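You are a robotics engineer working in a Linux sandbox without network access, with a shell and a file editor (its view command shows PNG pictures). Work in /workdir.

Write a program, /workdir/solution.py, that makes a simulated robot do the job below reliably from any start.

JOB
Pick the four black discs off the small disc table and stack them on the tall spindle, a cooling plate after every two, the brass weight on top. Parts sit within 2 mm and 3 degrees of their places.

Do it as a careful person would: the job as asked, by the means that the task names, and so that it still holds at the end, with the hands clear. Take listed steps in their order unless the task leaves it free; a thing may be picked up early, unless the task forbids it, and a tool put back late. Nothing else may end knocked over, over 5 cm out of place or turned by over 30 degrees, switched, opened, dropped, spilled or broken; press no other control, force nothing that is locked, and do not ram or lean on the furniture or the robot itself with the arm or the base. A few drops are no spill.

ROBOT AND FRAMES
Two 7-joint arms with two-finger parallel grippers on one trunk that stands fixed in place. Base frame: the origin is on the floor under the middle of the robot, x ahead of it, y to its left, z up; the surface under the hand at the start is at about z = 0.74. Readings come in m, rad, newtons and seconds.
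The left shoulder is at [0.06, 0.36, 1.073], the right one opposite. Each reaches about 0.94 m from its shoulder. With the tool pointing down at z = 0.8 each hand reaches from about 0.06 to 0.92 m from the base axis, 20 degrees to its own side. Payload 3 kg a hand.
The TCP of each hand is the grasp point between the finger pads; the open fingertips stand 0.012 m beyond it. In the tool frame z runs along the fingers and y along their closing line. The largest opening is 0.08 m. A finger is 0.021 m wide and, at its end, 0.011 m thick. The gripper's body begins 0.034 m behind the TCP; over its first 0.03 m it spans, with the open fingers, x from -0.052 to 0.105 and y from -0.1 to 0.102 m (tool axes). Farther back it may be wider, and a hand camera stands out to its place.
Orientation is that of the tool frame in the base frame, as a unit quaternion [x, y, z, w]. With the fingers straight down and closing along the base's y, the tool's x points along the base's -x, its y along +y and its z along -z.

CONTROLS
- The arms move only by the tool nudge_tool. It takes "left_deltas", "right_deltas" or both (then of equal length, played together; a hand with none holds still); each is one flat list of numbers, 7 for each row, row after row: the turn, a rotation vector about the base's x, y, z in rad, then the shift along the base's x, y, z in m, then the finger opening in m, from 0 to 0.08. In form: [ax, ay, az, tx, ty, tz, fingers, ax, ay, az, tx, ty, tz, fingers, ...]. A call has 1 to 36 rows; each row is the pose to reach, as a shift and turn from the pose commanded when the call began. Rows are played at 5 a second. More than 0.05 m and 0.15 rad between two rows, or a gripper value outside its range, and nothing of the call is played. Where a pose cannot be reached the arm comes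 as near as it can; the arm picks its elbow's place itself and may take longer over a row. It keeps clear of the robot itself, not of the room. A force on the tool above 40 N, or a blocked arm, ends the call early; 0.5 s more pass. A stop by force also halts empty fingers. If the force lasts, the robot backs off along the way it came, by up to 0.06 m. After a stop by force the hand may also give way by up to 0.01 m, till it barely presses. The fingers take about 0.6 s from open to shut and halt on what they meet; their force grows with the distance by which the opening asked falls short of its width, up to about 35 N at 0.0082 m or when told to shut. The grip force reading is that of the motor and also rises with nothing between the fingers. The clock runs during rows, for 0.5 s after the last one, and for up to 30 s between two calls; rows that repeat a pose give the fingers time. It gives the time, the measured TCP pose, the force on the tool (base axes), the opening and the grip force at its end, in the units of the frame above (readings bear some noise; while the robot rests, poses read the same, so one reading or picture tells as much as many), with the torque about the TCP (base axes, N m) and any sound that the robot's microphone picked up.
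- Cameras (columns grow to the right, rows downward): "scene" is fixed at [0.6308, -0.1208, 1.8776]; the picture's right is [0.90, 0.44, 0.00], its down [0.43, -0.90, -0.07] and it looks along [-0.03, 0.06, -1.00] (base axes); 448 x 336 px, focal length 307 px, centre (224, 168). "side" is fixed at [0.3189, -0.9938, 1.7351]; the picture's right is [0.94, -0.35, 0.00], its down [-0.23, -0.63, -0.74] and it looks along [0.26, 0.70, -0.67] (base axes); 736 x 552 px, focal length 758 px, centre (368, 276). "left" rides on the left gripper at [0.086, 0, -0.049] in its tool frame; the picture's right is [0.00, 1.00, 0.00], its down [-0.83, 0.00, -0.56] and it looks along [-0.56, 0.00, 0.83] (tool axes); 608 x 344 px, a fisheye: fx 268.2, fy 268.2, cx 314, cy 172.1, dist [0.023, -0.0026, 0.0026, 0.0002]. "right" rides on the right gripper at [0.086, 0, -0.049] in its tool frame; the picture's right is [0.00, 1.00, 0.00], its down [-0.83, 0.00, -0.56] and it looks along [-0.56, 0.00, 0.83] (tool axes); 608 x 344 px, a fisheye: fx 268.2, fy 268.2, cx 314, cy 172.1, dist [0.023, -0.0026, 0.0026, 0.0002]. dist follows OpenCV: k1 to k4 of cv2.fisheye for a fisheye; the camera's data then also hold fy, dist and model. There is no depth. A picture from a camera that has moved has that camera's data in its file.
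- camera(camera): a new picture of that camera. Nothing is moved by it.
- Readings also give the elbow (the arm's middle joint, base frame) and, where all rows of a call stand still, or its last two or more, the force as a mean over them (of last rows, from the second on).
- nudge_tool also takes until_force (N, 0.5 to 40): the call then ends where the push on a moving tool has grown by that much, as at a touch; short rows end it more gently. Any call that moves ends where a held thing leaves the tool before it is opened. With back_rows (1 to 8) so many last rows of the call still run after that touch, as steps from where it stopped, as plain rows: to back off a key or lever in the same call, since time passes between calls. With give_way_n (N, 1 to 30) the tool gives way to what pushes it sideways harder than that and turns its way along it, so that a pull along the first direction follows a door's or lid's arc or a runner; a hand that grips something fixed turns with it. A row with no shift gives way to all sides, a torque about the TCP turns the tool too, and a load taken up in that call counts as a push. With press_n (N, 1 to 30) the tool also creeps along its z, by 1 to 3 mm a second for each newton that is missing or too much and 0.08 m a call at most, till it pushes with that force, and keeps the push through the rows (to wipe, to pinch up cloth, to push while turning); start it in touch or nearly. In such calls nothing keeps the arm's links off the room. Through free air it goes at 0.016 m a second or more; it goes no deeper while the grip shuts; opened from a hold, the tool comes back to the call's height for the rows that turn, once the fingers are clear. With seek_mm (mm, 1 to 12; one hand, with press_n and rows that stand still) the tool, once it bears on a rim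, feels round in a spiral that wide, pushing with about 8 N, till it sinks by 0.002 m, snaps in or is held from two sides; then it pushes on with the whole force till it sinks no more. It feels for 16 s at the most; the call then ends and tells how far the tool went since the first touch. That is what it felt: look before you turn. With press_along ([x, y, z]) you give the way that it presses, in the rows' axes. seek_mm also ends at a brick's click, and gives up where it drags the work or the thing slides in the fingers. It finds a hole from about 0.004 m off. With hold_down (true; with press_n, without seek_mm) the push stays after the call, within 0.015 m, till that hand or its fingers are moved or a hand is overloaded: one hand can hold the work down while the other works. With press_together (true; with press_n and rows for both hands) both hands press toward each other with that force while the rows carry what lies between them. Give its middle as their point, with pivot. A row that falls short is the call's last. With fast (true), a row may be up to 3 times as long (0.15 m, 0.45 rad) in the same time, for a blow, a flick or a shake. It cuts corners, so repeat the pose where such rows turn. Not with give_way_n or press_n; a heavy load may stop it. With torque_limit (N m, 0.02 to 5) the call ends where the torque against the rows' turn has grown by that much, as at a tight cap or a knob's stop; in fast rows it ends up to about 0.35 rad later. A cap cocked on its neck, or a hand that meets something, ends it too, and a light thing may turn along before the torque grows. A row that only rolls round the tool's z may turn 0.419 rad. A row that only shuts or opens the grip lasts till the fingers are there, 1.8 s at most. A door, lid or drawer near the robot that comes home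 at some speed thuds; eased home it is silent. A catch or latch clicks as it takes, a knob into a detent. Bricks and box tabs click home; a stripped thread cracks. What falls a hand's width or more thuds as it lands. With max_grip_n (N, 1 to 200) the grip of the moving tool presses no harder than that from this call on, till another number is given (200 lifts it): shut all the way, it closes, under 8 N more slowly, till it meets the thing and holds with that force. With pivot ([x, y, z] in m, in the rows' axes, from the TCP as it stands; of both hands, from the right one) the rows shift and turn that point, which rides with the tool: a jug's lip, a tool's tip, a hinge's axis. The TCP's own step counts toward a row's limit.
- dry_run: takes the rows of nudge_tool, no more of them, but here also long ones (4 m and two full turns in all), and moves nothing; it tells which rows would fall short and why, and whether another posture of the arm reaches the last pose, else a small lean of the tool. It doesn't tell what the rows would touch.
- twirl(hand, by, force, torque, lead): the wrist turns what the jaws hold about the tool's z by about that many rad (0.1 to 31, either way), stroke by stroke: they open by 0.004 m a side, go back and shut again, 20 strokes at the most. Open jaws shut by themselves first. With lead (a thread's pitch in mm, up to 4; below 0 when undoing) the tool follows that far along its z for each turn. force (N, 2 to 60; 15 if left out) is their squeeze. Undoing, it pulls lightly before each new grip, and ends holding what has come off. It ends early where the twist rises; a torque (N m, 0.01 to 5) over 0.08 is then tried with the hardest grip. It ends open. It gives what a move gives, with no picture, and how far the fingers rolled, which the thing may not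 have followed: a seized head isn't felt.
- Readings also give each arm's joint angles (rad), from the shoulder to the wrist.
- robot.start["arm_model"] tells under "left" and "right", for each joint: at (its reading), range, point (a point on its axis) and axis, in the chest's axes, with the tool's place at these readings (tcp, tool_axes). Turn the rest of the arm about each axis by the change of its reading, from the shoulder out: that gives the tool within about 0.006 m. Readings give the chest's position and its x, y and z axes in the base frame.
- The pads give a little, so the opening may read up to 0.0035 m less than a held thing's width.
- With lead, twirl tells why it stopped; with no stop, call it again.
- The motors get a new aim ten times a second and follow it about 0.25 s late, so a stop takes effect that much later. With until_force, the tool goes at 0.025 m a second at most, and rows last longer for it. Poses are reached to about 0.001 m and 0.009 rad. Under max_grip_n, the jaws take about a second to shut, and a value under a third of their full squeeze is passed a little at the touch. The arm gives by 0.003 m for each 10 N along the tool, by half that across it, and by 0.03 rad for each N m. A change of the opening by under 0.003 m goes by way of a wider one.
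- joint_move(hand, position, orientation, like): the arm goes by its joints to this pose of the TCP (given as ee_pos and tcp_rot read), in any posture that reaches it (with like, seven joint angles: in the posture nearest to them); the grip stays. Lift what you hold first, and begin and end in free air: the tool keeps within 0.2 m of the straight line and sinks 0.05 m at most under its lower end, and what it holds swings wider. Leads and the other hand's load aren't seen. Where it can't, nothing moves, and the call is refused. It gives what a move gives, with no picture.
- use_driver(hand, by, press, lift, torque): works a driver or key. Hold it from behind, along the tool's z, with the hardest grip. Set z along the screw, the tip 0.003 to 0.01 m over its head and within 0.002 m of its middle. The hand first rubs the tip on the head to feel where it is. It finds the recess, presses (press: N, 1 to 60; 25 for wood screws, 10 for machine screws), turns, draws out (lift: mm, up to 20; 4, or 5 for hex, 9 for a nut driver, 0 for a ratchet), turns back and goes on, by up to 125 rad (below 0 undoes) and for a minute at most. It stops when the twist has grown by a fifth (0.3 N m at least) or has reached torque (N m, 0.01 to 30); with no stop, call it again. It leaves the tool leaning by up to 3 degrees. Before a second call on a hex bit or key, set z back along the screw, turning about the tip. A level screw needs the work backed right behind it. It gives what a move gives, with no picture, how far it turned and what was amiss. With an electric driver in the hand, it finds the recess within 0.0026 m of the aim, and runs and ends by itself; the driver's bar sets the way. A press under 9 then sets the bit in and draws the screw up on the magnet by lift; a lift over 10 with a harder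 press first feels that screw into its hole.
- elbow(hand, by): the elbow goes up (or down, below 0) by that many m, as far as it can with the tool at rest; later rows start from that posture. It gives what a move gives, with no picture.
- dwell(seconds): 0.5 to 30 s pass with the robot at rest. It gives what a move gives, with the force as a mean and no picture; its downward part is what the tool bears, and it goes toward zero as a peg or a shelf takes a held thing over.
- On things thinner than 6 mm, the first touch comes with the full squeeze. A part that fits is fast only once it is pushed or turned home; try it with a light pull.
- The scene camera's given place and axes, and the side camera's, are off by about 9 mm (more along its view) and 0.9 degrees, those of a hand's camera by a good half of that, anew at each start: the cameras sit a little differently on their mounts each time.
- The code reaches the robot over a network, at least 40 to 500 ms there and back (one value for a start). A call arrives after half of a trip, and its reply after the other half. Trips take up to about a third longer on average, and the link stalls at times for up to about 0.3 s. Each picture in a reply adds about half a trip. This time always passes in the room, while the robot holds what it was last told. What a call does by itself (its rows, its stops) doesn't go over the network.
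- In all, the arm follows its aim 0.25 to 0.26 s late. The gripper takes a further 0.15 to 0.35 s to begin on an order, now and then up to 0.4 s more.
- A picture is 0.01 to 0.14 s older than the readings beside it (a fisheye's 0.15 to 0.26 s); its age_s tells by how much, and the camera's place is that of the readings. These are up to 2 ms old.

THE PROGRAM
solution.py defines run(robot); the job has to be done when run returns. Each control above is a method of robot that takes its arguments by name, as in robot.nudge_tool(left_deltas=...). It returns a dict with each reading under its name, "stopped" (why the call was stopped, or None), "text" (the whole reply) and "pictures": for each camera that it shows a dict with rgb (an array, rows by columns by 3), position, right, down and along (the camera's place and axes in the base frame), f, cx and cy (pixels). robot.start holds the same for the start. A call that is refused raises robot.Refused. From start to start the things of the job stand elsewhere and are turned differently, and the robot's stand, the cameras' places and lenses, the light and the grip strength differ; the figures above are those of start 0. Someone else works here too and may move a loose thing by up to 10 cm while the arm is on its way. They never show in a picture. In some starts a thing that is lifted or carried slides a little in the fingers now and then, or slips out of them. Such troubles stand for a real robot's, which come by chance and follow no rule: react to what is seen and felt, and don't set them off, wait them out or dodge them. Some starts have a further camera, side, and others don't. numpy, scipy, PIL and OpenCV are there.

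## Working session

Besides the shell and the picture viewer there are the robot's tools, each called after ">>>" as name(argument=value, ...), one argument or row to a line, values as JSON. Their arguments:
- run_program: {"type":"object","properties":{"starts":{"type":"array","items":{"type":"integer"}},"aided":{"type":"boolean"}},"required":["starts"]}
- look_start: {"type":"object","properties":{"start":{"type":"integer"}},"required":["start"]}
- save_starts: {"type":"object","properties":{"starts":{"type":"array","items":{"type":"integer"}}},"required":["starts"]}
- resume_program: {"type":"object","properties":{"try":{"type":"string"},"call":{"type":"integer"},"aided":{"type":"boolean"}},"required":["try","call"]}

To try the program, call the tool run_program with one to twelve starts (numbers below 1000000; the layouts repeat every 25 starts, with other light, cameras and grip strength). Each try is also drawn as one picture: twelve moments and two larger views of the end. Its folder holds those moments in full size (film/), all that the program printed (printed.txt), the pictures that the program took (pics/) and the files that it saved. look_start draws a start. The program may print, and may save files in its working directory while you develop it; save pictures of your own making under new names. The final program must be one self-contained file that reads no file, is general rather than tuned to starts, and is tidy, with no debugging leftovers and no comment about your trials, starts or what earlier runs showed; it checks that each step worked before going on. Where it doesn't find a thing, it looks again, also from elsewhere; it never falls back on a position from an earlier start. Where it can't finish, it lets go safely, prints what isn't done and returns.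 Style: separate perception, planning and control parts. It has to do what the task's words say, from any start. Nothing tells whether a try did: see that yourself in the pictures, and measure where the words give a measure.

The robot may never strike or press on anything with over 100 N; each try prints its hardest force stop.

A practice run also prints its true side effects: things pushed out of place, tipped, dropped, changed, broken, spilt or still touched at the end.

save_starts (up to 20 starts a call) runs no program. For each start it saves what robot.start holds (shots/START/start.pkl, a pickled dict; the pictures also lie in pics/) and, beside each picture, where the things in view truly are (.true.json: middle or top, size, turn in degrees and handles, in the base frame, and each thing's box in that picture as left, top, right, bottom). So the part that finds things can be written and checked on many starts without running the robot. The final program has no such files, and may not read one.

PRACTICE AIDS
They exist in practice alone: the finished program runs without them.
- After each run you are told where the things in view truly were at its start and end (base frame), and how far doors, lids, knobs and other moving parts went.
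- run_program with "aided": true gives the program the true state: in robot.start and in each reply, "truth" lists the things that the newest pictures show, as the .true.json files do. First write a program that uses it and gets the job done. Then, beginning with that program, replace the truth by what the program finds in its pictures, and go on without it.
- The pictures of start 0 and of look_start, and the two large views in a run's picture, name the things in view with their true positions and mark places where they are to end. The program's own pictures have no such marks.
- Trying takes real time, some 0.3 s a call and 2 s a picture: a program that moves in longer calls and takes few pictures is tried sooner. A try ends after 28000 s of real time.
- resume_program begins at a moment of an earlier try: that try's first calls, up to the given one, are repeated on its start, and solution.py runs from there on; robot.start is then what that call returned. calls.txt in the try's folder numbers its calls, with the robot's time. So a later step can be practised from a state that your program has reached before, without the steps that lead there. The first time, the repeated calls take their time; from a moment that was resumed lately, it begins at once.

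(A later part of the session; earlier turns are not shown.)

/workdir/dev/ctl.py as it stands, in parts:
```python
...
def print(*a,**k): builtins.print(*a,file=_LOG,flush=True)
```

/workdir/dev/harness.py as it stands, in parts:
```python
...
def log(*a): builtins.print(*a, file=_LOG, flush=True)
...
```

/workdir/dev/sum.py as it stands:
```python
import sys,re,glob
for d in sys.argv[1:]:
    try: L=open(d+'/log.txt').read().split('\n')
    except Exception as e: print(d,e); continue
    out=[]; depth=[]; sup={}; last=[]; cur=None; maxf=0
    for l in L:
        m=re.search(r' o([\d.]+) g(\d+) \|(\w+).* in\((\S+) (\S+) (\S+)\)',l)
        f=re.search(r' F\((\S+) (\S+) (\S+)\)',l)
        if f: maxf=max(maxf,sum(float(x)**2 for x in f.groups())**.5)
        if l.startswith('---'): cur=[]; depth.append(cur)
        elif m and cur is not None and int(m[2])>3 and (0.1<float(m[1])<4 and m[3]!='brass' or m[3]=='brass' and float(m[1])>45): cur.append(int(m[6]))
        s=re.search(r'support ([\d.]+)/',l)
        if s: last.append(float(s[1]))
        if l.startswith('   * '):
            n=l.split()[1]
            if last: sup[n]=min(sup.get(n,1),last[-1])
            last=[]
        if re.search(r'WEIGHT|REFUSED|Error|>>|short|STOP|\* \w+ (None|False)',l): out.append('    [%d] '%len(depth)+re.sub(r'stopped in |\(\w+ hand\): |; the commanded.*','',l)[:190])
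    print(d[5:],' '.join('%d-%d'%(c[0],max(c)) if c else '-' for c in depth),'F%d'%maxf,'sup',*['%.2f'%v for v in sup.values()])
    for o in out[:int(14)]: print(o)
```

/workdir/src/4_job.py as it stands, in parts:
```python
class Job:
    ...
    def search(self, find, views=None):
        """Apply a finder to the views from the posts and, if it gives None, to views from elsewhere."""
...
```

>>> run_program(
  starts=[44,45,46,47,48,49,50,51,52,53,54,55],
  aided=true,
)

```text
start 44: the program ran to its end; ended at 297 s after 137 calls; force stops 0; side effects: none; picture: runs/027_start44/film.png
truly, at the start (base frame, m): black disc middle [0.529, 0.284, 0.813], turned -90.0 degrees; black disc middle [0.529, 0.077, 0.813], turned -90.0 degrees; small cooling plate middle [0.736, -0.13, 0.813], turned -90.0 degrees; black disc middle [0.736, 0.284, 0.813], turned -90.0 degrees; black disc middle [0.736, 0.077, 0.813], turned -90.0 degrees; small cooling plate middle [0.736, -0.34, 0.813], turned -90.0 degrees; brass ring weight middle [0.551, -0.337, 0.757], turned -35.0 degrees
truly, at the end (base frame, m): black disc middle [0.528, -0.145, 0.776], turned -135.0 degrees; black disc middle [0.528, -0.144, 0.775], turned -109.0 degrees; small cooling plate middle [0.528, -0.145, 0.778], turned -86.0 degrees; black disc middle [0.528, -0.145, 0.782], turned -134.0 degrees; black disc middle [0.528, -0.145, 0.781], turned -115.0 degrees; small cooling plate middle [0.528, -0.145, 0.784], turned -54.0 degrees; brass ring weight middle [0.528, -0.144, 0.803], turned -35.0 degrees
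Done: four discs, two cooling plates and the brass weight are on the spindle.

start 45: the program ran to its end; ended at 248 s after 137 calls; force stops 0; side effects: none; picture: runs/027_start45/film.png
truly, at the start (base frame, m): black disc middle [0.529, 0.384, 0.813], turned -90.0 degrees; black disc middle [0.529, 0.177, 0.813], turned -90.0 degrees; small cooling plate middle [0.736, -0.03, 0.813], turned -90.0 degrees; black disc middle [0.736, 0.384, 0.813], turned -90.0 degrees; black disc middle [0.736, 0.177, 0.813], turned -90.0 degrees; small cooling plate middle [0.736, -0.24, 0.813], turned -90.0 degrees; brass ring weight middle [0.503, -0.235, 0.757], turned 106.0 degrees; leaflet middle [0.961, 0.021, 0.873], turned -96.0 degrees
truly, at the end (base frame, m): black disc middle [0.528, -0.045, 0.781], turned -140.0 degrees; black disc middle [0.528, -0.045, 0.775], turned -114.0 degrees; small cooling plate middle [0.528, -0.045, 0.778], turned -71.0 degrees; black disc middle [0.528, -0.045, 0.782], turned -133.0 degrees; black disc middle [0.528, -0.045, 0.776], turned -116.0 degrees; small cooling plate middle [0.528, -0.045, 0.784], turned -98.0 degrees; brass ring weight middle [0.528, -0.045, 0.803], turned 106.0 degrees
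Done: four discs, two cooling plates and the brass weight are on the spindle.

start 46: the program ran to its end; ended at 254 s after 137 calls; force stops 0; side effects: none; picture: runs/027_start46/film.png
truly, at the start (base frame, m): black disc middle [0.529, 0.334, 0.813], turned -90.0 degrees; black disc middle [0.529, 0.127, 0.813], turned -90.0 degrees; small cooling plate middle [0.736, -0.08, 0.813], turned -90.0 degrees; black disc middle [0.736, 0.334, 0.813], turned -90.0 degrees; black disc middle [0.736, 0.127, 0.813], turned -90.0 degrees; small cooling plate middle [0.736, -0.29, 0.813], turned -90.0 degrees; brass ring weight middle [0.551, -0.261, 0.757], turned 121.0 degrees
truly, at the end (base frame, m): black disc middle [0.528, -0.095, 0.776], turned -137.0 degrees; black disc middle [0.528, -0.094, 0.775], turned -108.0 degrees; small cooling plate middle [0.528, -0.095, 0.778], turned -79.0 degrees; black disc middle [0.528, -0.095, 0.782], turned -141.0 degrees; black disc middle [0.528, -0.095, 0.781], turned -114.0 degrees; small cooling plate middle [0.528, -0.095, 0.784], turned -86.0 degrees; brass ring weight middle [0.528, -0.095, 0.803], turned 120.0 degrees
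Done: four discs, two cooling plates and the brass weight are on the spindle.

start 47: the program ran to its end; ended at 250 s after 137 calls; force stops 0; side effects: none; picture: runs/027_start47/film.png
truly, at the start (base frame, m): black disc middle [0.579, 0.384, 0.813], turned -90.0 degrees; black disc middle [0.579, 0.177, 0.813], turned -90.0 degrees; small cooling plate middle [0.786, -0.03, 0.813], turned -90.0 degrees; black disc middle [0.786, 0.384, 0.813], turned -90.0 degrees; black disc middle [0.786, 0.177, 0.813], turned -90.0 degrees; small cooling plate middle [0.786, -0.24, 0.813], turned -90.0 degrees; brass ring weight middle [0.657, -0.233, 0.757], turned -160.0 degrees
truly, at the end (base frame, m): black disc middle [0.578, -0.045, 0.776], turned -129.0 degrees; black disc middle [0.578, -0.045, 0.775], turned -106.0 degrees; small cooling plate middle [0.578, -0.045, 0.784], turned -78.0 degrees; black disc middle [0.578, -0.045, 0.782], turned -128.0 degrees; black disc middle [0.578, -0.045, 0.781], turned -113.0 degrees; small cooling plate middle [0.578, -0.045, 0.778], turned -76.0 degrees; brass ring weight middle [0.578, -0.045, 0.803], turned -157.0 degrees
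Done: four discs, two cooling plates and the brass weight are on the spindle.

start 48: the program ran to its end; ended at 288 s after 137 calls; force stops 0; side effects: none; picture: runs/027_start48/film.png
truly, at the start (base frame, m): black disc middle [0.529, 0.233, 0.813], turned -90.0 degrees; black disc middle [0.529, 0.026, 0.813], turned -90.0 degrees; small cooling plate middle [0.736, -0.18, 0.813], turned -90.0 degrees; black disc middle [0.736, 0.233, 0.813], turned -90.0 degrees; black disc middle [0.736, 0.026, 0.813], turned -90.0 degrees; small cooling plate middle [0.736, -0.39, 0.813], turned -90.0 degrees; brass ring weight middle [0.671, -0.106, 0.757], turned -153.0 degrees
truly, at the end (base frame, m): black disc middle [0.528, -0.195, 0.776], turned -133.0 degrees; black disc middle [0.528, -0.195, 0.775], turned -107.0 degrees; small cooling plate middle [0.528, -0.195, 0.784], turned -91.0 degrees; black disc middle [0.528, -0.195, 0.782], turned -131.0 degrees; black disc middle [0.528, -0.195, 0.781], turned -115.0 degrees; small cooling plate middle [0.528, -0.195, 0.778], turned -63.0 degrees; brass ring weight middle [0.528, -0.195, 0.803], turned -153.0 degrees
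Done: four discs, two cooling plates and the brass weight are on the spindle.

start 49: the program ran to its end; ended at 296 s after 151 calls; force stops 0; side effects: none; picture: runs/027_start49/film.png
truly, at the start (base frame, m): black disc middle [0.529, 0.434, 0.813], turned -90.0 degrees; black disc middle [0.529, 0.227, 0.813], turned -90.0 degrees; small cooling plate middle [0.736, 0.02, 0.813], turned -90.0 degrees; black disc middle [0.736, 0.434, 0.813], turned -90.0 degrees; black disc middle [0.736, 0.227, 0.813], turned -90.0 degrees; small cooling plate middle [0.736, -0.19, 0.813], turned -90.0 degrees; brass ring weight middle [0.49, -0.151, 0.757], turned -57.0 degrees
truly, at the end (base frame, m): black disc middle [0.528, 0.005, 0.781], turned -135.0 degrees; black disc middle [0.528, 0.005, 0.775], turned -118.0 degrees; small cooling plate middle [0.528, 0.005, 0.778], turned -74.0 degrees; black disc middle [0.528, 0.005, 0.782], turned -131.0 degrees; black disc middle [0.528, 0.005, 0.776], turned -115.0 degrees; small cooling plate middle [0.528, 0.005, 0.784], turned -92.0 degrees; brass ring weight middle [0.528, 0.005, 0.803], turned -52.0 degrees
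Done: four discs, two cooling plates and the brass weight are on the spindle.

start 50: the program ran to its end; ended at 255 s after 149 calls; force stops 0; side effects: none; picture: runs/027_start50/film.png
truly, at the start (base frame, m): black disc middle [0.579, 0.284, 0.813], turned -90.0 degrees; black disc middle [0.579, 0.077, 0.813], turned -90.0 degrees; small cooling plate middle [0.786, -0.13, 0.813], turned -90.0 degrees; black disc middle [0.786, 0.284, 0.813], turned -90.0 degrees; black disc middle [0.786, 0.077, 0.813], turned -90.0 degrees; small cooling plate middle [0.786, -0.34, 0.813], turned -90.0 degrees; brass ring weight middle [0.66, -0.035, 0.757], turned -172.0 degrees
truly, at the end (base frame, m): black disc middle [0.578, -0.145, 0.776], turned -130.0 degrees; black disc middle [0.578, -0.145, 0.775], turned -107.0 degrees; small cooling plate middle [0.827, -0.055, 0.783], turned -79.0 degrees; black disc middle [0.578, -0.144, 0.781], turned -130.0 degrees; black disc middle [0.578, -0.145, 0.782], turned -112.0 degrees; small cooling plate middle [0.578, -0.145, 0.778], turned -67.0 degrees; brass ring weight middle [0.66, -0.035, 0.757], turned -172.0 degrees
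Stopped: a cooling plate has fallen. Not stacked: cooling plate, brass weight.

start 51: the program ran to its end; ended at 250 s after 137 calls; force stops 0; side effects: none; picture: runs/027_start51/film.png
truly, at the start (base frame, m): black disc middle [0.629, 0.384, 0.813], turned -90.0 degrees; black disc middle [0.629, 0.177, 0.813], turned -90.0 degrees; small cooling plate middle [0.836, -0.03, 0.813], turned -90.0 degrees; black disc middle [0.836, 0.384, 0.813], turned -90.0 degrees; black disc middle [0.836, 0.177, 0.813], turned -90.0 degrees; small cooling plate middle [0.836, -0.24, 0.813], turned -90.0 degrees; brass ring weight middle [0.745, -0.177, 0.757], turned 58.0 degrees
truly, at the end (base frame, m): black disc middle [0.628, -0.045, 0.776], turned -127.0 degrees; black disc middle [0.628, -0.045, 0.775], turned -105.0 degrees; small cooling plate middle [0.628, -0.045, 0.784], turned -80.0 degrees; black disc middle [0.628, -0.045, 0.782], turned -98.0 degrees; black disc middle [0.628, -0.045, 0.781], turned -112.0 degrees; small cooling plate middle [0.628, -0.045, 0.778], turned -67.0 degrees; brass ring weight middle [0.628, -0.045, 0.803], turned 57.0 degrees
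Done: four discs, two cooling plates and the brass weight are on the spindle.

start 52: the program ran to its end; ended at 304 s after 138 calls; force stops 0; side effects: none; picture: runs/027_start52/film.png
truly, at the start (base frame, m): black disc middle [0.529, 0.284, 0.813], turned -90.0 degrees; black disc middle [0.529, 0.077, 0.813], turned -90.0 degrees; small cooling plate middle [0.736, -0.13, 0.813], turned -90.0 degrees; black disc middle [0.736, 0.284, 0.813], turned -90.0 degrees; black disc middle [0.736, 0.077, 0.813], turned -90.0 degrees; small cooling plate middle [0.736, -0.34, 0.813], turned -90.0 degrees; brass ring weight middle [0.462, -0.277, 0.757], turned 68.0 degrees
truly, at the end (base frame, m): black disc middle [0.528, -0.145, 0.776], turned -137.0 degrees; black disc middle [0.528, -0.145, 0.775], turned -107.0 degrees; small cooling plate middle [0.528, -0.145, 0.778], turned -85.0 degrees; black disc middle [0.528, -0.145, 0.782], turned -130.0 degrees; black disc middle [0.528, -0.145, 0.781], turned -115.0 degrees; small cooling plate middle [0.528, -0.145, 0.784], turned -59.0 degrees; brass ring weight middle [0.528, -0.145, 0.803], turned 70.0 degrees
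Done: four discs, two cooling plates and the brass weight are on the spindle.

start 53: the program ran to its end; ended at 258 s after 149 calls; force stops 0; side effects: none; picture: runs/027_start53/film.png
truly, at the start (base frame, m): black disc middle [0.629, 0.233, 0.813], turned -90.0 degrees; black disc middle [0.629, 0.026, 0.813], turned -90.0 degrees; small cooling plate middle [0.836, -0.18, 0.813], turned -90.0 degrees; black disc middle [0.836, 0.233, 0.813], turned -90.0 degrees; black disc middle [0.836, 0.026, 0.813], turned -90.0 degrees; small cooling plate middle [0.836, -0.39, 0.813], turned -90.0 degrees; brass ring weight middle [0.628, -0.374, 0.757], turned 96.0 degrees
truly, at the end (base frame, m): black disc middle [0.628, -0.195, 0.776], turned -119.0 degrees; black disc middle [0.628, -0.195, 0.775], turned -108.0 degrees; small cooling plate middle [0.628, -0.195, 0.778], turned -87.0 degrees; black disc middle [0.628, -0.195, 0.782], turned -129.0 degrees; black disc middle [0.628, -0.195, 0.781], turned -111.0 degrees; small cooling plate middle [0.894, -0.314, 0.781], turned -92.0 degrees; brass ring weight middle [0.628, -0.374, 0.757], turned 96.0 degrees
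Stopped: a cooling plate has fallen. Not stacked: cooling plate, brass weight.

start 54: the program ran to its end; ended at 248 s after 137 calls; force stops 0; side effects: none; picture: runs/027_start54/film.png
truly, at the start (base frame, m): black disc middle [0.529, 0.384, 0.813], turned -90.0 degrees; black disc middle [0.529, 0.177, 0.813], turned -90.0 degrees; small cooling plate middle [0.736, -0.03, 0.813], turned -90.0 degrees; black disc middle [0.736, 0.384, 0.813], turned -90.0 degrees; black disc middle [0.736, 0.177, 0.813], turned -90.0 degrees; small cooling plate middle [0.736, -0.24, 0.813], turned -90.0 degrees; brass ring weight middle [0.44, -0.196, 0.757], turned 176.0 degrees
truly, at the end (base frame, m): black disc middle [0.528, -0.045, 0.776], turned -140.0 degrees; black disc middle [0.528, -0.045, 0.775], turned -114.0 degrees; small cooling plate middle [0.528, -0.045, 0.784], turned -69.0 degrees; black disc middle [0.528, -0.045, 0.782], turned -130.0 degrees; black disc middle [0.528, -0.045, 0.781], turned -114.0 degrees; small cooling plate middle [0.528, -0.045, 0.778], turned -60.0 degrees; brass ring weight middle [0.528, -0.045, 0.803], turned 176.0 degrees
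Done: four discs, two cooling plates and the brass weight are on the spindle.

start 55: the program ran to its end; ended at 271 s after 137 calls; force stops 0; side effects: none; picture: runs/027_start55/film.png
truly, at the start (base frame, m): black disc middle [0.629, 0.384, 0.813], turned -90.0 degrees; black disc middle [0.629, 0.177, 0.813], turned -90.0 degrees; small cooling plate middle [0.836, -0.03, 0.813], turned -90.0 degrees; black disc middle [0.836, 0.384, 0.813], turned -90.0 degrees; black disc middle [0.836, 0.177, 0.813], turned -90.0 degrees; small cooling plate middle [0.836, -0.24, 0.813], turned -90.0 degrees; brass ring weight middle [0.736, -0.356, 0.757], turned -134.0 degrees
truly, at the end (base frame, m): black disc middle [0.628, -0.045, 0.776], turned -128.0 degrees; black disc middle [0.628, -0.044, 0.775], turned -105.0 degrees; small cooling plate middle [0.628, -0.045, 0.778], turned -79.0 degrees; black disc middle [0.628, -0.045, 0.782], turned -98.0 degrees; black disc middle [0.628, -0.045, 0.781], turned -113.0 degrees; small cooling plate middle [0.628, -0.045, 0.784], turned -83.0 degrees; brass ring weight middle [0.628, -0.045, 0.803], turned -134.0 degrees
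Done: four discs, two cooling plates and the brass weight are on the spindle.
```

```bash
cd /workdir && python3 dev/sum.py runs/027_* | grep -v "as much as was asked"; for s in 50 53; do echo == $s; awk '/^---/{n++} n==6' runs/027_start$s/log.txt | head -16 | cut -c1-260; done
```

```text
027_start44 75-76 70-70 74-76 73-73 72-73 77-77 13-13 F19 sup 0.78 0.85 0.85 0.89 0.69
027_start45 73-74 75-76 76-77 72-72 72-72 76-76 10-12 F11 sup 0.78 0.82 0.85 0.81 0.86
027_start46 75-77 71-71 83-84 71-72 75-77 85-85 9-10 F22 sup 0.78 0.85 0.87 0.88 0.87
027_start47 73-74 73-74 88-88 76-76 73-74 77-77 13-13 F21 sup 0.76 0.82 0.83 0.78 0.85
027_start48 71-72 72-72 75-77 77-77 72-73 82-83 12-13 F13 sup 0.72 0.76 0.87 0.88 0.87
027_start49 77-77 75-77 75-77 75-75 75-75 76-78 12-12 9-10 F21 sup 0.74 0.83 0.84 0.88 0.87
    [7] 128 rn t246 (0.492 -0.152 0.867) p90 F(-1 0 0) o0.2 g35 |brass (0.493 -0.150 0.757) t0 in(-2 1 110) STOP row 7 the held thing left the tool
027_start50 73-75 68-73 85-86 72-72 76-76 - F15 sup 0.79 0.62 0.85 0.26
    [3] 58 rn t102 (0.749 -0.394 0.846) p35 F(-5 1 7) o6.4 g30 |small (0.793 -0.328 0.818) t19 in(-3 23 81) STOP row 5 the held thing left the tool
    [6] 110 rn t200 (0.751 -0.192 0.950) p0 F(0 0 -0) o0.0 g23 STOP row 11 the held thing left the tool
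    [6]    * find_waiting_part None 0.1s
    [6]    * find_waiting_part None 0.4s
    [6]    * find_waiting_part None 0.4s
027_start51 75-76 72-74 79-81 72-74 70-71 77-77 12-12 F17 sup 0.78 0.79 0.82 0.64 0.86
027_start52 69-69 76-77 79-80 71-71 78-78 77-77 10-11 F18 sup 0.75 0.83 0.85 0.88 0.83
    [2] 41 ln t85 (0.492 0.230 0.846) p35 F(2 5 8) o6.1 g39 |black (0.534 0.290 0.820) t19 in(-3 -22 75) STOP row 4 the held thing left the tool
027_start53 74-74 73-73 76-78 75-81 73-77 - F12 sup 0.90 0.71 0.85 0.15
    [6] 109 rn t200 (0.795 -0.447 0.845) p36 F(0 3 3) o7.9 g25 |small (0.841 -0.382 0.820) t17 in(2 27 79) STOP row 4 the held thing left the tool
    [6] 110 rn t202 (0.789 -0.453 0.947) p1 F(-1 1 0) o0.0 g20 STOP row 8 the held thing left the tool
    [6]    * find_waiting_part None 0.1s
    [6]    * find_waiting_part None 0.5s
    [6]    * find_waiting_part None 0.4s
027_start54 67-69 72-74 75-76 75-76 73-74 84-84 12-12 F17 sup 0.75 0.76 0.83 0.79 0.75
027_start55 74-75 73-73 79-79 74-75 73-73 75-76 9-9 F15 sup 0.79 0.72 0.82 0.75 0.86
== 50
--- cooling plate right [ 0.7863 -0.1285] 1 62 79
107 rn t191 (0.742 -0.209 0.867) p51 F(-0 0 -1) o48.2 g0 |small (0.786 -0.130 0.813) t0 in(-1 37 99)
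108 rn t195 (0.752 -0.188 0.817) p51 F(-0 1 0) o48.2 g0 |small (0.786 -0.130 0.813) t0 in(-3 50 45)
109 rn t197 (0.755 -0.192 0.826) p49 F(-3 -7 13) o22.9 g30 |small (0.787 -0.127 0.817) t7 in(3 49 54)
110 rn t200 (0.751 -0.192 0.950) p0 F(0 0 -0) o0.0 g23 STOP stopped in row 11 (right hand): the held thing left the tool; the commanded pose is now the measured one
111 rn t202 (0.752 -0.192 0.948) p0 F(-0 0 0) o47.6 g0
112 rn t205 (0.752 -0.191 1.031) p0 F(-1 -0 0) o47.6 g0
113 rj t208 (0.527 -0.433 1.147) p79 F(0 -0 -0) o47.6 g0
114 cam left
115 cam right
     fit [ 0.7861 -0.1371  0.812 ] support 0.26/0.70
   * find_waiting_part None 0.1s
116 lj t212 (0.603 0.201 1.135) p76 F(0 1 -1) o23.6 g0
117 cam left
118 lj t214 (0.598 0.192 1.065) p86 F(-0 0 0) o23.6 g0
119 cam left
== 53
--- cooling plate right [ 0.8347 -0.3925] 1 54 54
106 rn t192 (0.780 -0.467 0.871) p51 F(0 0 -0) o47.6 g0 |small (0.836 -0.390 0.813) t0 in(0 38 105)
107 rn t196 (0.796 -0.447 0.818) p51 F(0 0 -0) o47.6 g0 |small (0.836 -0.390 0.813) t0 in(1 51 48)
108 rn t198 (0.796 -0.449 0.822) p50 F(-5 -3 7) o25.5 g24 |small (0.837 -0.389 0.815) t4 in(2 51 52)
109 rn t200 (0.795 -0.447 0.845) p36 F(0 3 3) o7.9 g25 |small (0.841 -0.382 0.820) t17 in(2 27 79) STOP stopped in row 4 (right hand): the held thing left the tool; the commanded pose is now the measured one
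110 rn t202 (0.789 -0.453 0.947) p1 F(-1 1 0) o0.0 g20 STOP stopped in row 8 (right hand): the held thing left the tool; the commanded pose is now the measured one
111 rn t204 (0.789 -0.453 0.947) p1 F(-0 -0 0) o48.4 g0
112 rn t208 (0.789 -0.453 1.031) p1 F(-1 -0 1) o48.4 g0
113 rj t210 (0.576 -0.485 1.147) p79 F(1 2 -1) o48.4 g0
114 cam left
115 cam right
     fit [ 0.8409 -0.3863  0.812 ] support 0.26/0.70
   * find_waiting_part None 0.1s
116 lj t213 (0.601 0.200 1.135) p76 F(1 -1 0) o24.3 g0
117 cam left
118 lj t215 (0.597 0.190 1.064) p86 F(0 0 -1) o24.3 g0
```

View /workdir/runs/027_start50/film.png

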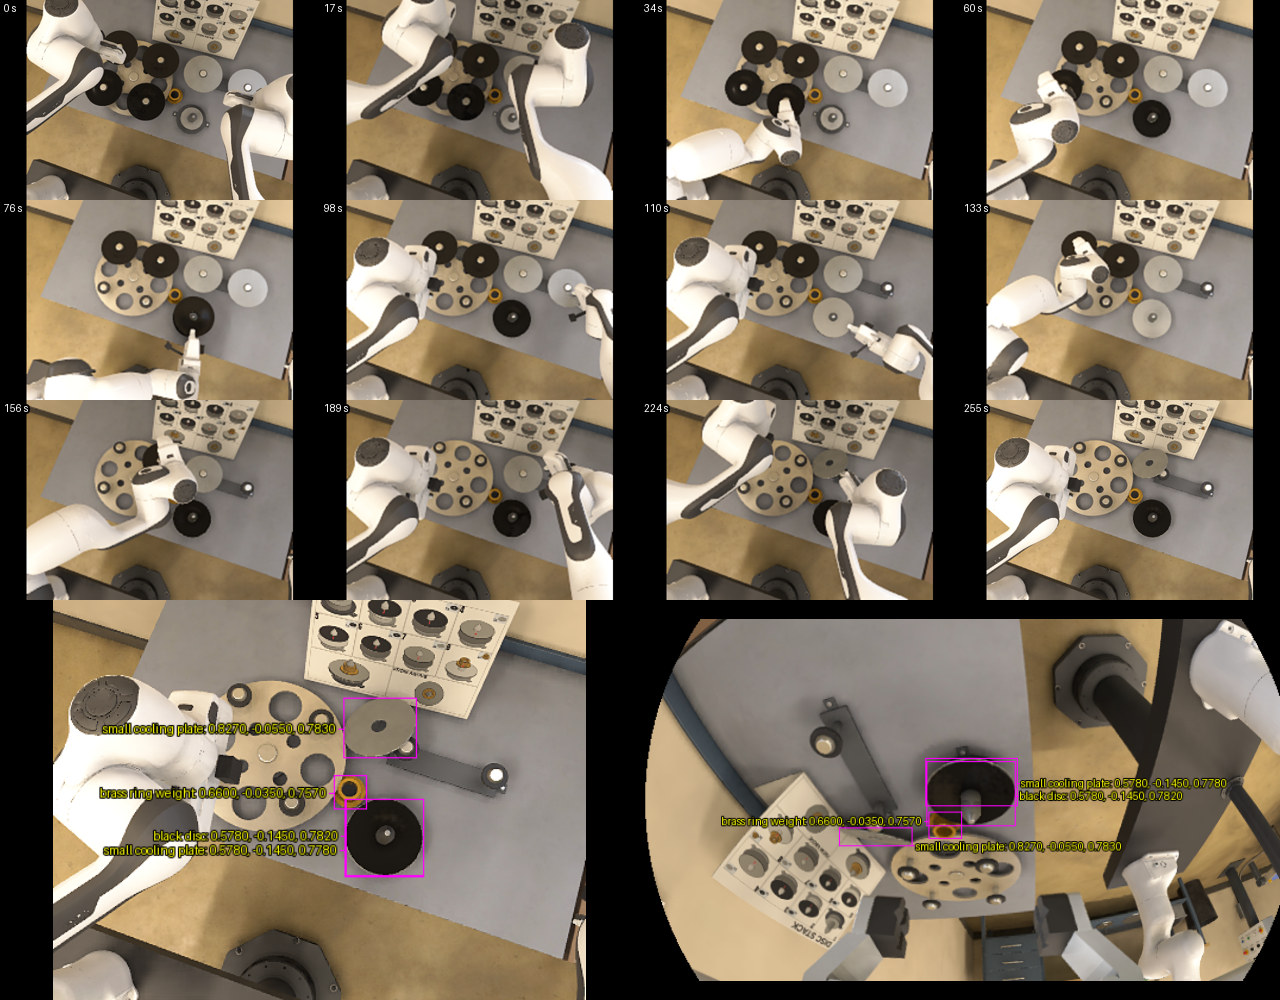

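```bash
cd /workdir && cat > dev/lifts.py <<'EOF'
import sys,re,math
for d in sys.argv[1:]:
    try: L=open(d+'/log.txt').read().split('\n')
    except Exception: continue
    rows=[];cur=None;gmax=0
    for l in L:
        if l.startswith('---'):
            cur={'kind':l.split()[1][0],'hand':l.split()[3][0],'s':[],'stop':0}; rows.append(cur); continue
        m=re.search(r'^\d+ (\w)n t\d+ \(.*?\) p(-?\d+) F\(.*?\) o([\d.]+) g(\d+)(?: \|(\w+).* t(\d+) in\((\S+) (\S+) (\S+)\))?',l)
        if m and cur is not None and int(m[4])>8:
            gmax=max(gmax,int(m[4]))
            if 'left the tool' in l: cur['stop']+=1
            if m[5] and cur['kind']!='b' or m[5]=='black':
                R=89 if m[5]=='small' else 87.5
                y,z=int(m[8]),int(m[9]); rel=math.radians(int(m[2])-int(m[6]))
                cur['s'].append((z-R*math.cos(rel),float(m[3]),int(m[4])))
    out=[]
    for r in rows:
        if not r['s']: continue
        s=r['s']; held=[x for x in s if 0.1<x[1]<4]
        out.append('%s%s %4.0f>%4s g%2d%s'%('P' if r['kind']=='c' else 'd',r['hand'],s[0][0],'%.0f'%held[0][0] if held else 'DROP',held[0][2] if held else 0,'!' if r['stop'] else ' '))
    print(d[5:].ljust(12),'G%2d'%gmax,' |'.join(out))
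EOF
python3 dev/lifts.py runs/02[1-7]_*
```

```text
021_start11  G26 d(  -12>  -8 g17! |d(   -6>  -6 g25  |d(   -5>  -6 g25  |d(   -2>  -2 g25  |d(  -16> -16 g22  |d(  -14>DROP g 0!Traceback (most recent call last):
  File "/workdir/dev/lifts.py", line 8, in <module>
    cur={'kind':l.split()[1][0],'hand':l.split()[3][0],'s':[],'stop':0}; rows.append(cur); continue
                                       ~~~~~~~~~^^^
IndexError: list index out of range
```

```bash
cd /workdir && grep -h '^---' runs/021_start11/log.txt | head -3; sed -i "s/cur={'kind':l.split()\[1\]\[0\],'hand':l.split()\[3\]\[0\]/cur={'kind':'c' if 'plate' in l else 'w' if ('brass' in l or 'weight' in l) else 'd','hand':'l' if 'left' in l else 'r'/; s/if m\[5\] and cur\['kind'\]!='b' or m\[5\]=='black':/if m[5] and cur['kind']!='w':/" dev/lifts.py && python3 dev/lifts.py runs/02[3-7]_*
```

```text
--- B left ('static', 22)
--- A left ((36, 0.018, 0.836), 200)
--- E right ((36, 0.018, 0.836), 200)
023_start16  G42 dl  -13> -12 g41  |dl  -17> -16 g42  |Pr  -13> -11 g41  |dl  -14> -12 g42  |dl  -15> -16 g12  |Pr  -11>  -9 g41 
023_start17  G25 dl  -15> -16 g24  |dl  -16> -14 g24  |Pr  -15> -13 g24  |dl  -16> -16 g24  |dl  -16> -16 g24  |Pr  -15> -14 g24 
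023_start18  G43 dl  -13>DROP g 0  |dl  -16> -16 g42  |Pr   -5>  -4 g12  |dl  -15> -16 g42  |dl  -12> -12 g42  |Pr  -14> -13 g42 
023_start19  G46 dl  -14> -14 g11  |dl  -13> -14 g14  |Pr  -14> -14 g13  |dl  -11> -14 g44  |dl  -10> -10 g45  |Pr  -13> -11 g19 
023_start20  G29 dl  -19> -16 g28  |dl  -12> -12 g28  |Pr  -13> -12 g28  |dl  -13> -12 g28  |dl  -17> -16 g28  |Pr  -13> -10 g28!
023_start21  G40 dl  -15> -16 g10  |dl  -14> -14 g38  |Pr  -15> -14 g39  |dl  -15> -14 g39  |dl  -12> -14 g40  |Pr   -9> -10 g39 
023_start22  G33 dl  -14>DROP g 0  |dl  -15> -16 g32  |Pr  -13> -13 g32  |dl  -16> -16 g32  |dl  -15> -14 g32  |Pr  -12> -12 g32 
023_start23  G32 dl  -16> -16 g31  |dl  -15> -12 g31  |Pr  -14> -11 g31  |dl  -15> -15 g10  |dl  -14> -14 g31  |Pr  -13>  -7 g31 
023_start24  G26 dl  -14> -12 g26  |dl  -15>DROP g 0  |Pr  -14>   4 g26  |dl  -17> -16 g26  |dl  -15> -16 g26  |Pr  -16> -12 g26 
023_start25  G32 dl  -15> -16 g31  |dl  -17> -16 g31  |Pr  -10>  -9 g31  |dl  -14> -14 g31  |dl  -13>DROP g 0  |Pr   -9>   1 g31 
023_start26  G28 dl  -15> -16 g27  |dl  -18> -16 g27  |Pr  -13> -13 g27  |dl  -14> -12 g27  |dl  -14> -14 g27  |Pr  -15> -13 g27 
023_start27  G34 dl  -17> -10 g33! |dl  -16> -14 g33  |Pr  -11> -11 g33  |dl  -13> -12 g33  |dl  -19> -18 g33  |Pr  -14> -13 g 9 
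024_start15  G44 dl  -12> -12 g43  |dl  -18> -16 g43  |Pr  -12> -13 g43  |dl  -13> -12 g13  |dl  -13> -12 g44  |Pr  -11>  -8 g43!
024_start20  G28 dl  -18> -16 g28  |dl  -16> -16 g28  |Pr  -14>   2 g28  |dl  -16> -18 g28  |dl  -15> -16 g28  |Pr  -11>DROP g 0!
024_start24  G27 dl  -17> -12 g26  |dl  -13> -12 g26  |Pr  -16> -13 g26  |dl  -13> -14 g26  |dl  -17> -14 g26  |Pr  -15> -13 g26 
024_start25  G32 dl  -13> -12 g31  |dl  -16> -16 g31  |Pr  -11>  -6 g31  |dl  -15>  -6 g31  |dl  -14> -10 g31  |Pr  -10>  -7 g31 
024_start5   G34 dl  -14> -12 g34  |dl  -13> -14 g34  |Pr  -13> -13 g14  |dl  -13> -14 g34  |dl  -15> -12 g34! |Pr   -7>  -7 g33 
024_start9   G31 dl  -15> -14 g30  |dl  -16> -16 g30  |Pr  -14> -11 g30  |dl  -15> -16 g31  |dl  -15> -12 g30  |Pr  -13>  -9 g31 
025_start20  G28 Pr  -49>DROP g 0! |Pr   13>DROP g 0  |Pr   30>DROP g 0 
027_start44  G41 dl  -13> -12 g40  |dl  -19> -18 g40  |Pr  -14> -15 g40  |dl  -13> -14 g40  |dl  -14> -16 g40  |Pr  -14> -12 g40 
027_start45  G23 dl  -16> -14 g22  |dl  -16> -12 g22  |Pr  -13> -13 g22  |dl  -17> -16 g22  |dl  -18> -16 g22  |Pr  -14> -13 g22 
027_start46  G42 dl  -14> -12 g41  |dl  -16> -16 g35  |Pr   -7>  -6 g41  |dl  -17> -16 g41  |dl  -13> -12 g12  |Pr   -6>  -4 g42 
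027_start47  G43 dl  -13> -14 g10  |dl  -14>DROP g 0  |Pr   -4>  -1 g42  |dl  -12> -12 g42  |dl  -14> -14 g11  |Pr  -14> -12 g42 
027_start48  G30 dl  -15> -16 g29  |dl  -17> -16 g29  |Pr  -13> -14 g29  |dl  -13> -10 g29  |dl  -15> -16 g29  |Pr  -10>  -7 g29 
027_start49  G46 dl  -12> -10 g45  |dl  -14> -12 g45  |Pr  -15> -14 g45  |dl  -15> -12 g45  |dl  -13>DROP g 0  |Pr  -13> -13 g45 
027_start50  G32 dl  -13> -14 g31  |dl  -18> -20 g 9  |Pr  -12>  -4 g31! |dl  -17>DROP g 0  |dl  -14> -12 g31  |Pr  -12>DROP g 0!
027_start51  G42 dl  -14> -12 g41  |dl  -14> -16 g41  |Pr  -14> -10 g41  |dl  -15> -16 g40  |dl  -16> -18 g10  |Pr  -11> -12 g41 
027_start52  G39 dl  -18> -18 g39  |dl  -17> -12 g38! |Pr  -11> -10 g15  |dl  -17> -16 g38  |dl  -13> -10 g12  |Pr  -14> -12 g39 
027_start53  G26 dl  -14> -14 g25  |dl  -15> -14 g25  |Pr  -15> -13 g25  |dl  -14> -12 g25  |dl  -14> -14 g26  |Pr  -10>DROP g 0!
027_start54  G34 dl  -18> -20 g34  |dl  -14> -16 g34  |Pr  -14> -14 g34  |dl  -12> -12 g34  |dl  -15> -14 g34  |Pr   -7>  -7 g 9 
027_start55  G31 dl  -13> -14 g30  |dl  -17> -14 g30  |Pr  -11> -10 g30  |dl  -15> -14 g30  |dl  -14> -14 g31  |Pr  -14> -14 g30 
```

```bash
cd /workdir && cp -r src tmp/src_v1 && cat tmp/plan_test.py && ls shots | head -50 | tr '\n' ' ' && python3 - <<'EOF'
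import json,glob
f=sorted(glob.glob('shots/20/pics/*.true.json')); print(f); print(open(f[0]).read()[:1500])
EOF
```

```text
import sys,json,glob,pickle,time
exec(open('src/0_head.py').read()+open('src/2_planning.py').read())
st=pickle.load(open('runs/004_start0/start_full.pkl','rb'))
arms={h:Kinematics(st,h) for h in HANDS}
def truth_world(s):
    th={}
    for f in glob.glob(f'shots/{s}/pics/*.true.json'):
        for t in json.load(open(f))['things']: th[(t['name'],tuple(t['centre']))]=t
    D=sorted([np.array(k[1][:2]) for k in th if k[0]=='black disc'],key=tuple); P=sorted([np.array(k[1][:2]) for k in th if 'plate' in k[0]],key=tuple)
    W=[point(k[1],BENCH) for k in th if 'brass' in k[0]][0]
    parts=[Part(DISC,d) for d in D]+[Part(PLATE,p) for p in P]
    for p,n in zip(parts,'BADCFE'): p.n=n
    return World(D[0]+(-.0005,-.222),np.mean(D,0),D+P,parts,W)
def plan_all(w):
    out=[]
    for kind in ORDER:
        t=next(plan_transfers(w,kind,arms),None)
        if t is None: out.append('NONE'); return out
        pk,pl=t.source.picking(),t.target.placing(w.stack_top)
        tr=arms[t.hand].follow(subdivide(pk+pl,.08,.3),t.posture)
        out.append('%s%s%+d %d>%d c%d/%d m%.1f'%(t.part.n,t.hand[0],t.source.side,t.source.heading,t.target.heading,1e3*hand_clearance(pk,obstacles(w,t.part)),1e3*hand_clearance(pl,obstacles(w,'stack')),min(map(arms[t.hand].margin,tr))))
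        w.waiting.remove(t.part); w.stacked.append(kind)
    p=next(plan_weight_picks(w,arms),None)
    out.append('NONE' if p is None else 'W%s %d c%d %s'%(p.hand[0],np.degrees(np.arctan2(*(-p.reaching[0].axes[1::-1,0]))),1e3*hand_clearance(p.reaching,obstacles(w,'weight'),0),np.round((p.lifting[1].position-p.reaching[-1].position)*1e3)))
    return out
if __name__=='__main__':
  for s in map(int,sys.argv[1:]):
    t0=time.time(); out=plan_all(truth_world(s))
    print(s,'%.0fs'%(time.time()-t0),'|'.join(out),flush=True)
0 1 10 11 12 13 14 15 16 17 18 19 2 20 21 22 23 24 25 26 27 28 29 3 30 31 32 33 34 35 36 37 38 39 4 5 6 7 8 9 ['shots/20/pics/000_left.true.json', 'shots/20/pics/000_right.true.json', 'shots/20/pics/000_scene.true.json', 'shots/20/pics/000_side.true.json']
{"time_s": 0.0, "things": [{"name": "black disc", "centre": [0.529, 0.384, 0.813], "size": [0.175, 0.175, 0.002], "yaw": -90.0, "tilt": 0, "foot_top_z": [0.812, 0.814], "box": [330, 19, 452, 140]}, {"name": "black disc", "centre": [0.529, 0.177, 0.813], "size": [0.175, 0.175, 0.002], "yaw": -90.0, "tilt": 0, "foot_top_z": [0.812, 0.814], "box": [186, 19, 308, 141]}, {"name": "small cooling plate", "centre": [0.736, -0.03, 0.813], "size": [0.178, 0.178, 0.003], "yaw": -90.0, "tilt": 0, "foot_top_z": [0.812, 0.815], "box": [124, 157, 205, 231]}, {"name": "black disc", "centre": [0.736, 0.384, 0.813], "size": [0.175, 0.175, 0.002], "yaw": -90.0, "tilt": 0, "foot_top_z": [0.812, 0.814], "box": [328, 156, 423, 232]}, {"name": "black disc", "centre": [0.736, 0.177, 0.813], "size": [0.175, 0.175, 0.002], "yaw": -90.0, "tilt": 0, "foot_top_z": [0.812, 0.814], "box": [215, 156, 310, 232]}, {"name": "small cooling plate", "centre": [0.736, -0.24, 0.813], "size": [0.178, 0.178, 0.003], "yaw": -90.0, "tilt": 0, "foot_top_z":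 [0.812, 0.815], "box": [63, 158, 123, 224]}, {"name": "brass ring weight", "centre": [0.503, -0.235, 0.757], "size": [0.08, 0.08, 0.034], "yaw": 106.0, "tilt": 0, "foot_top_z": [0.74, 0.774], "box": [54, 61, 94, 108]}]}
```

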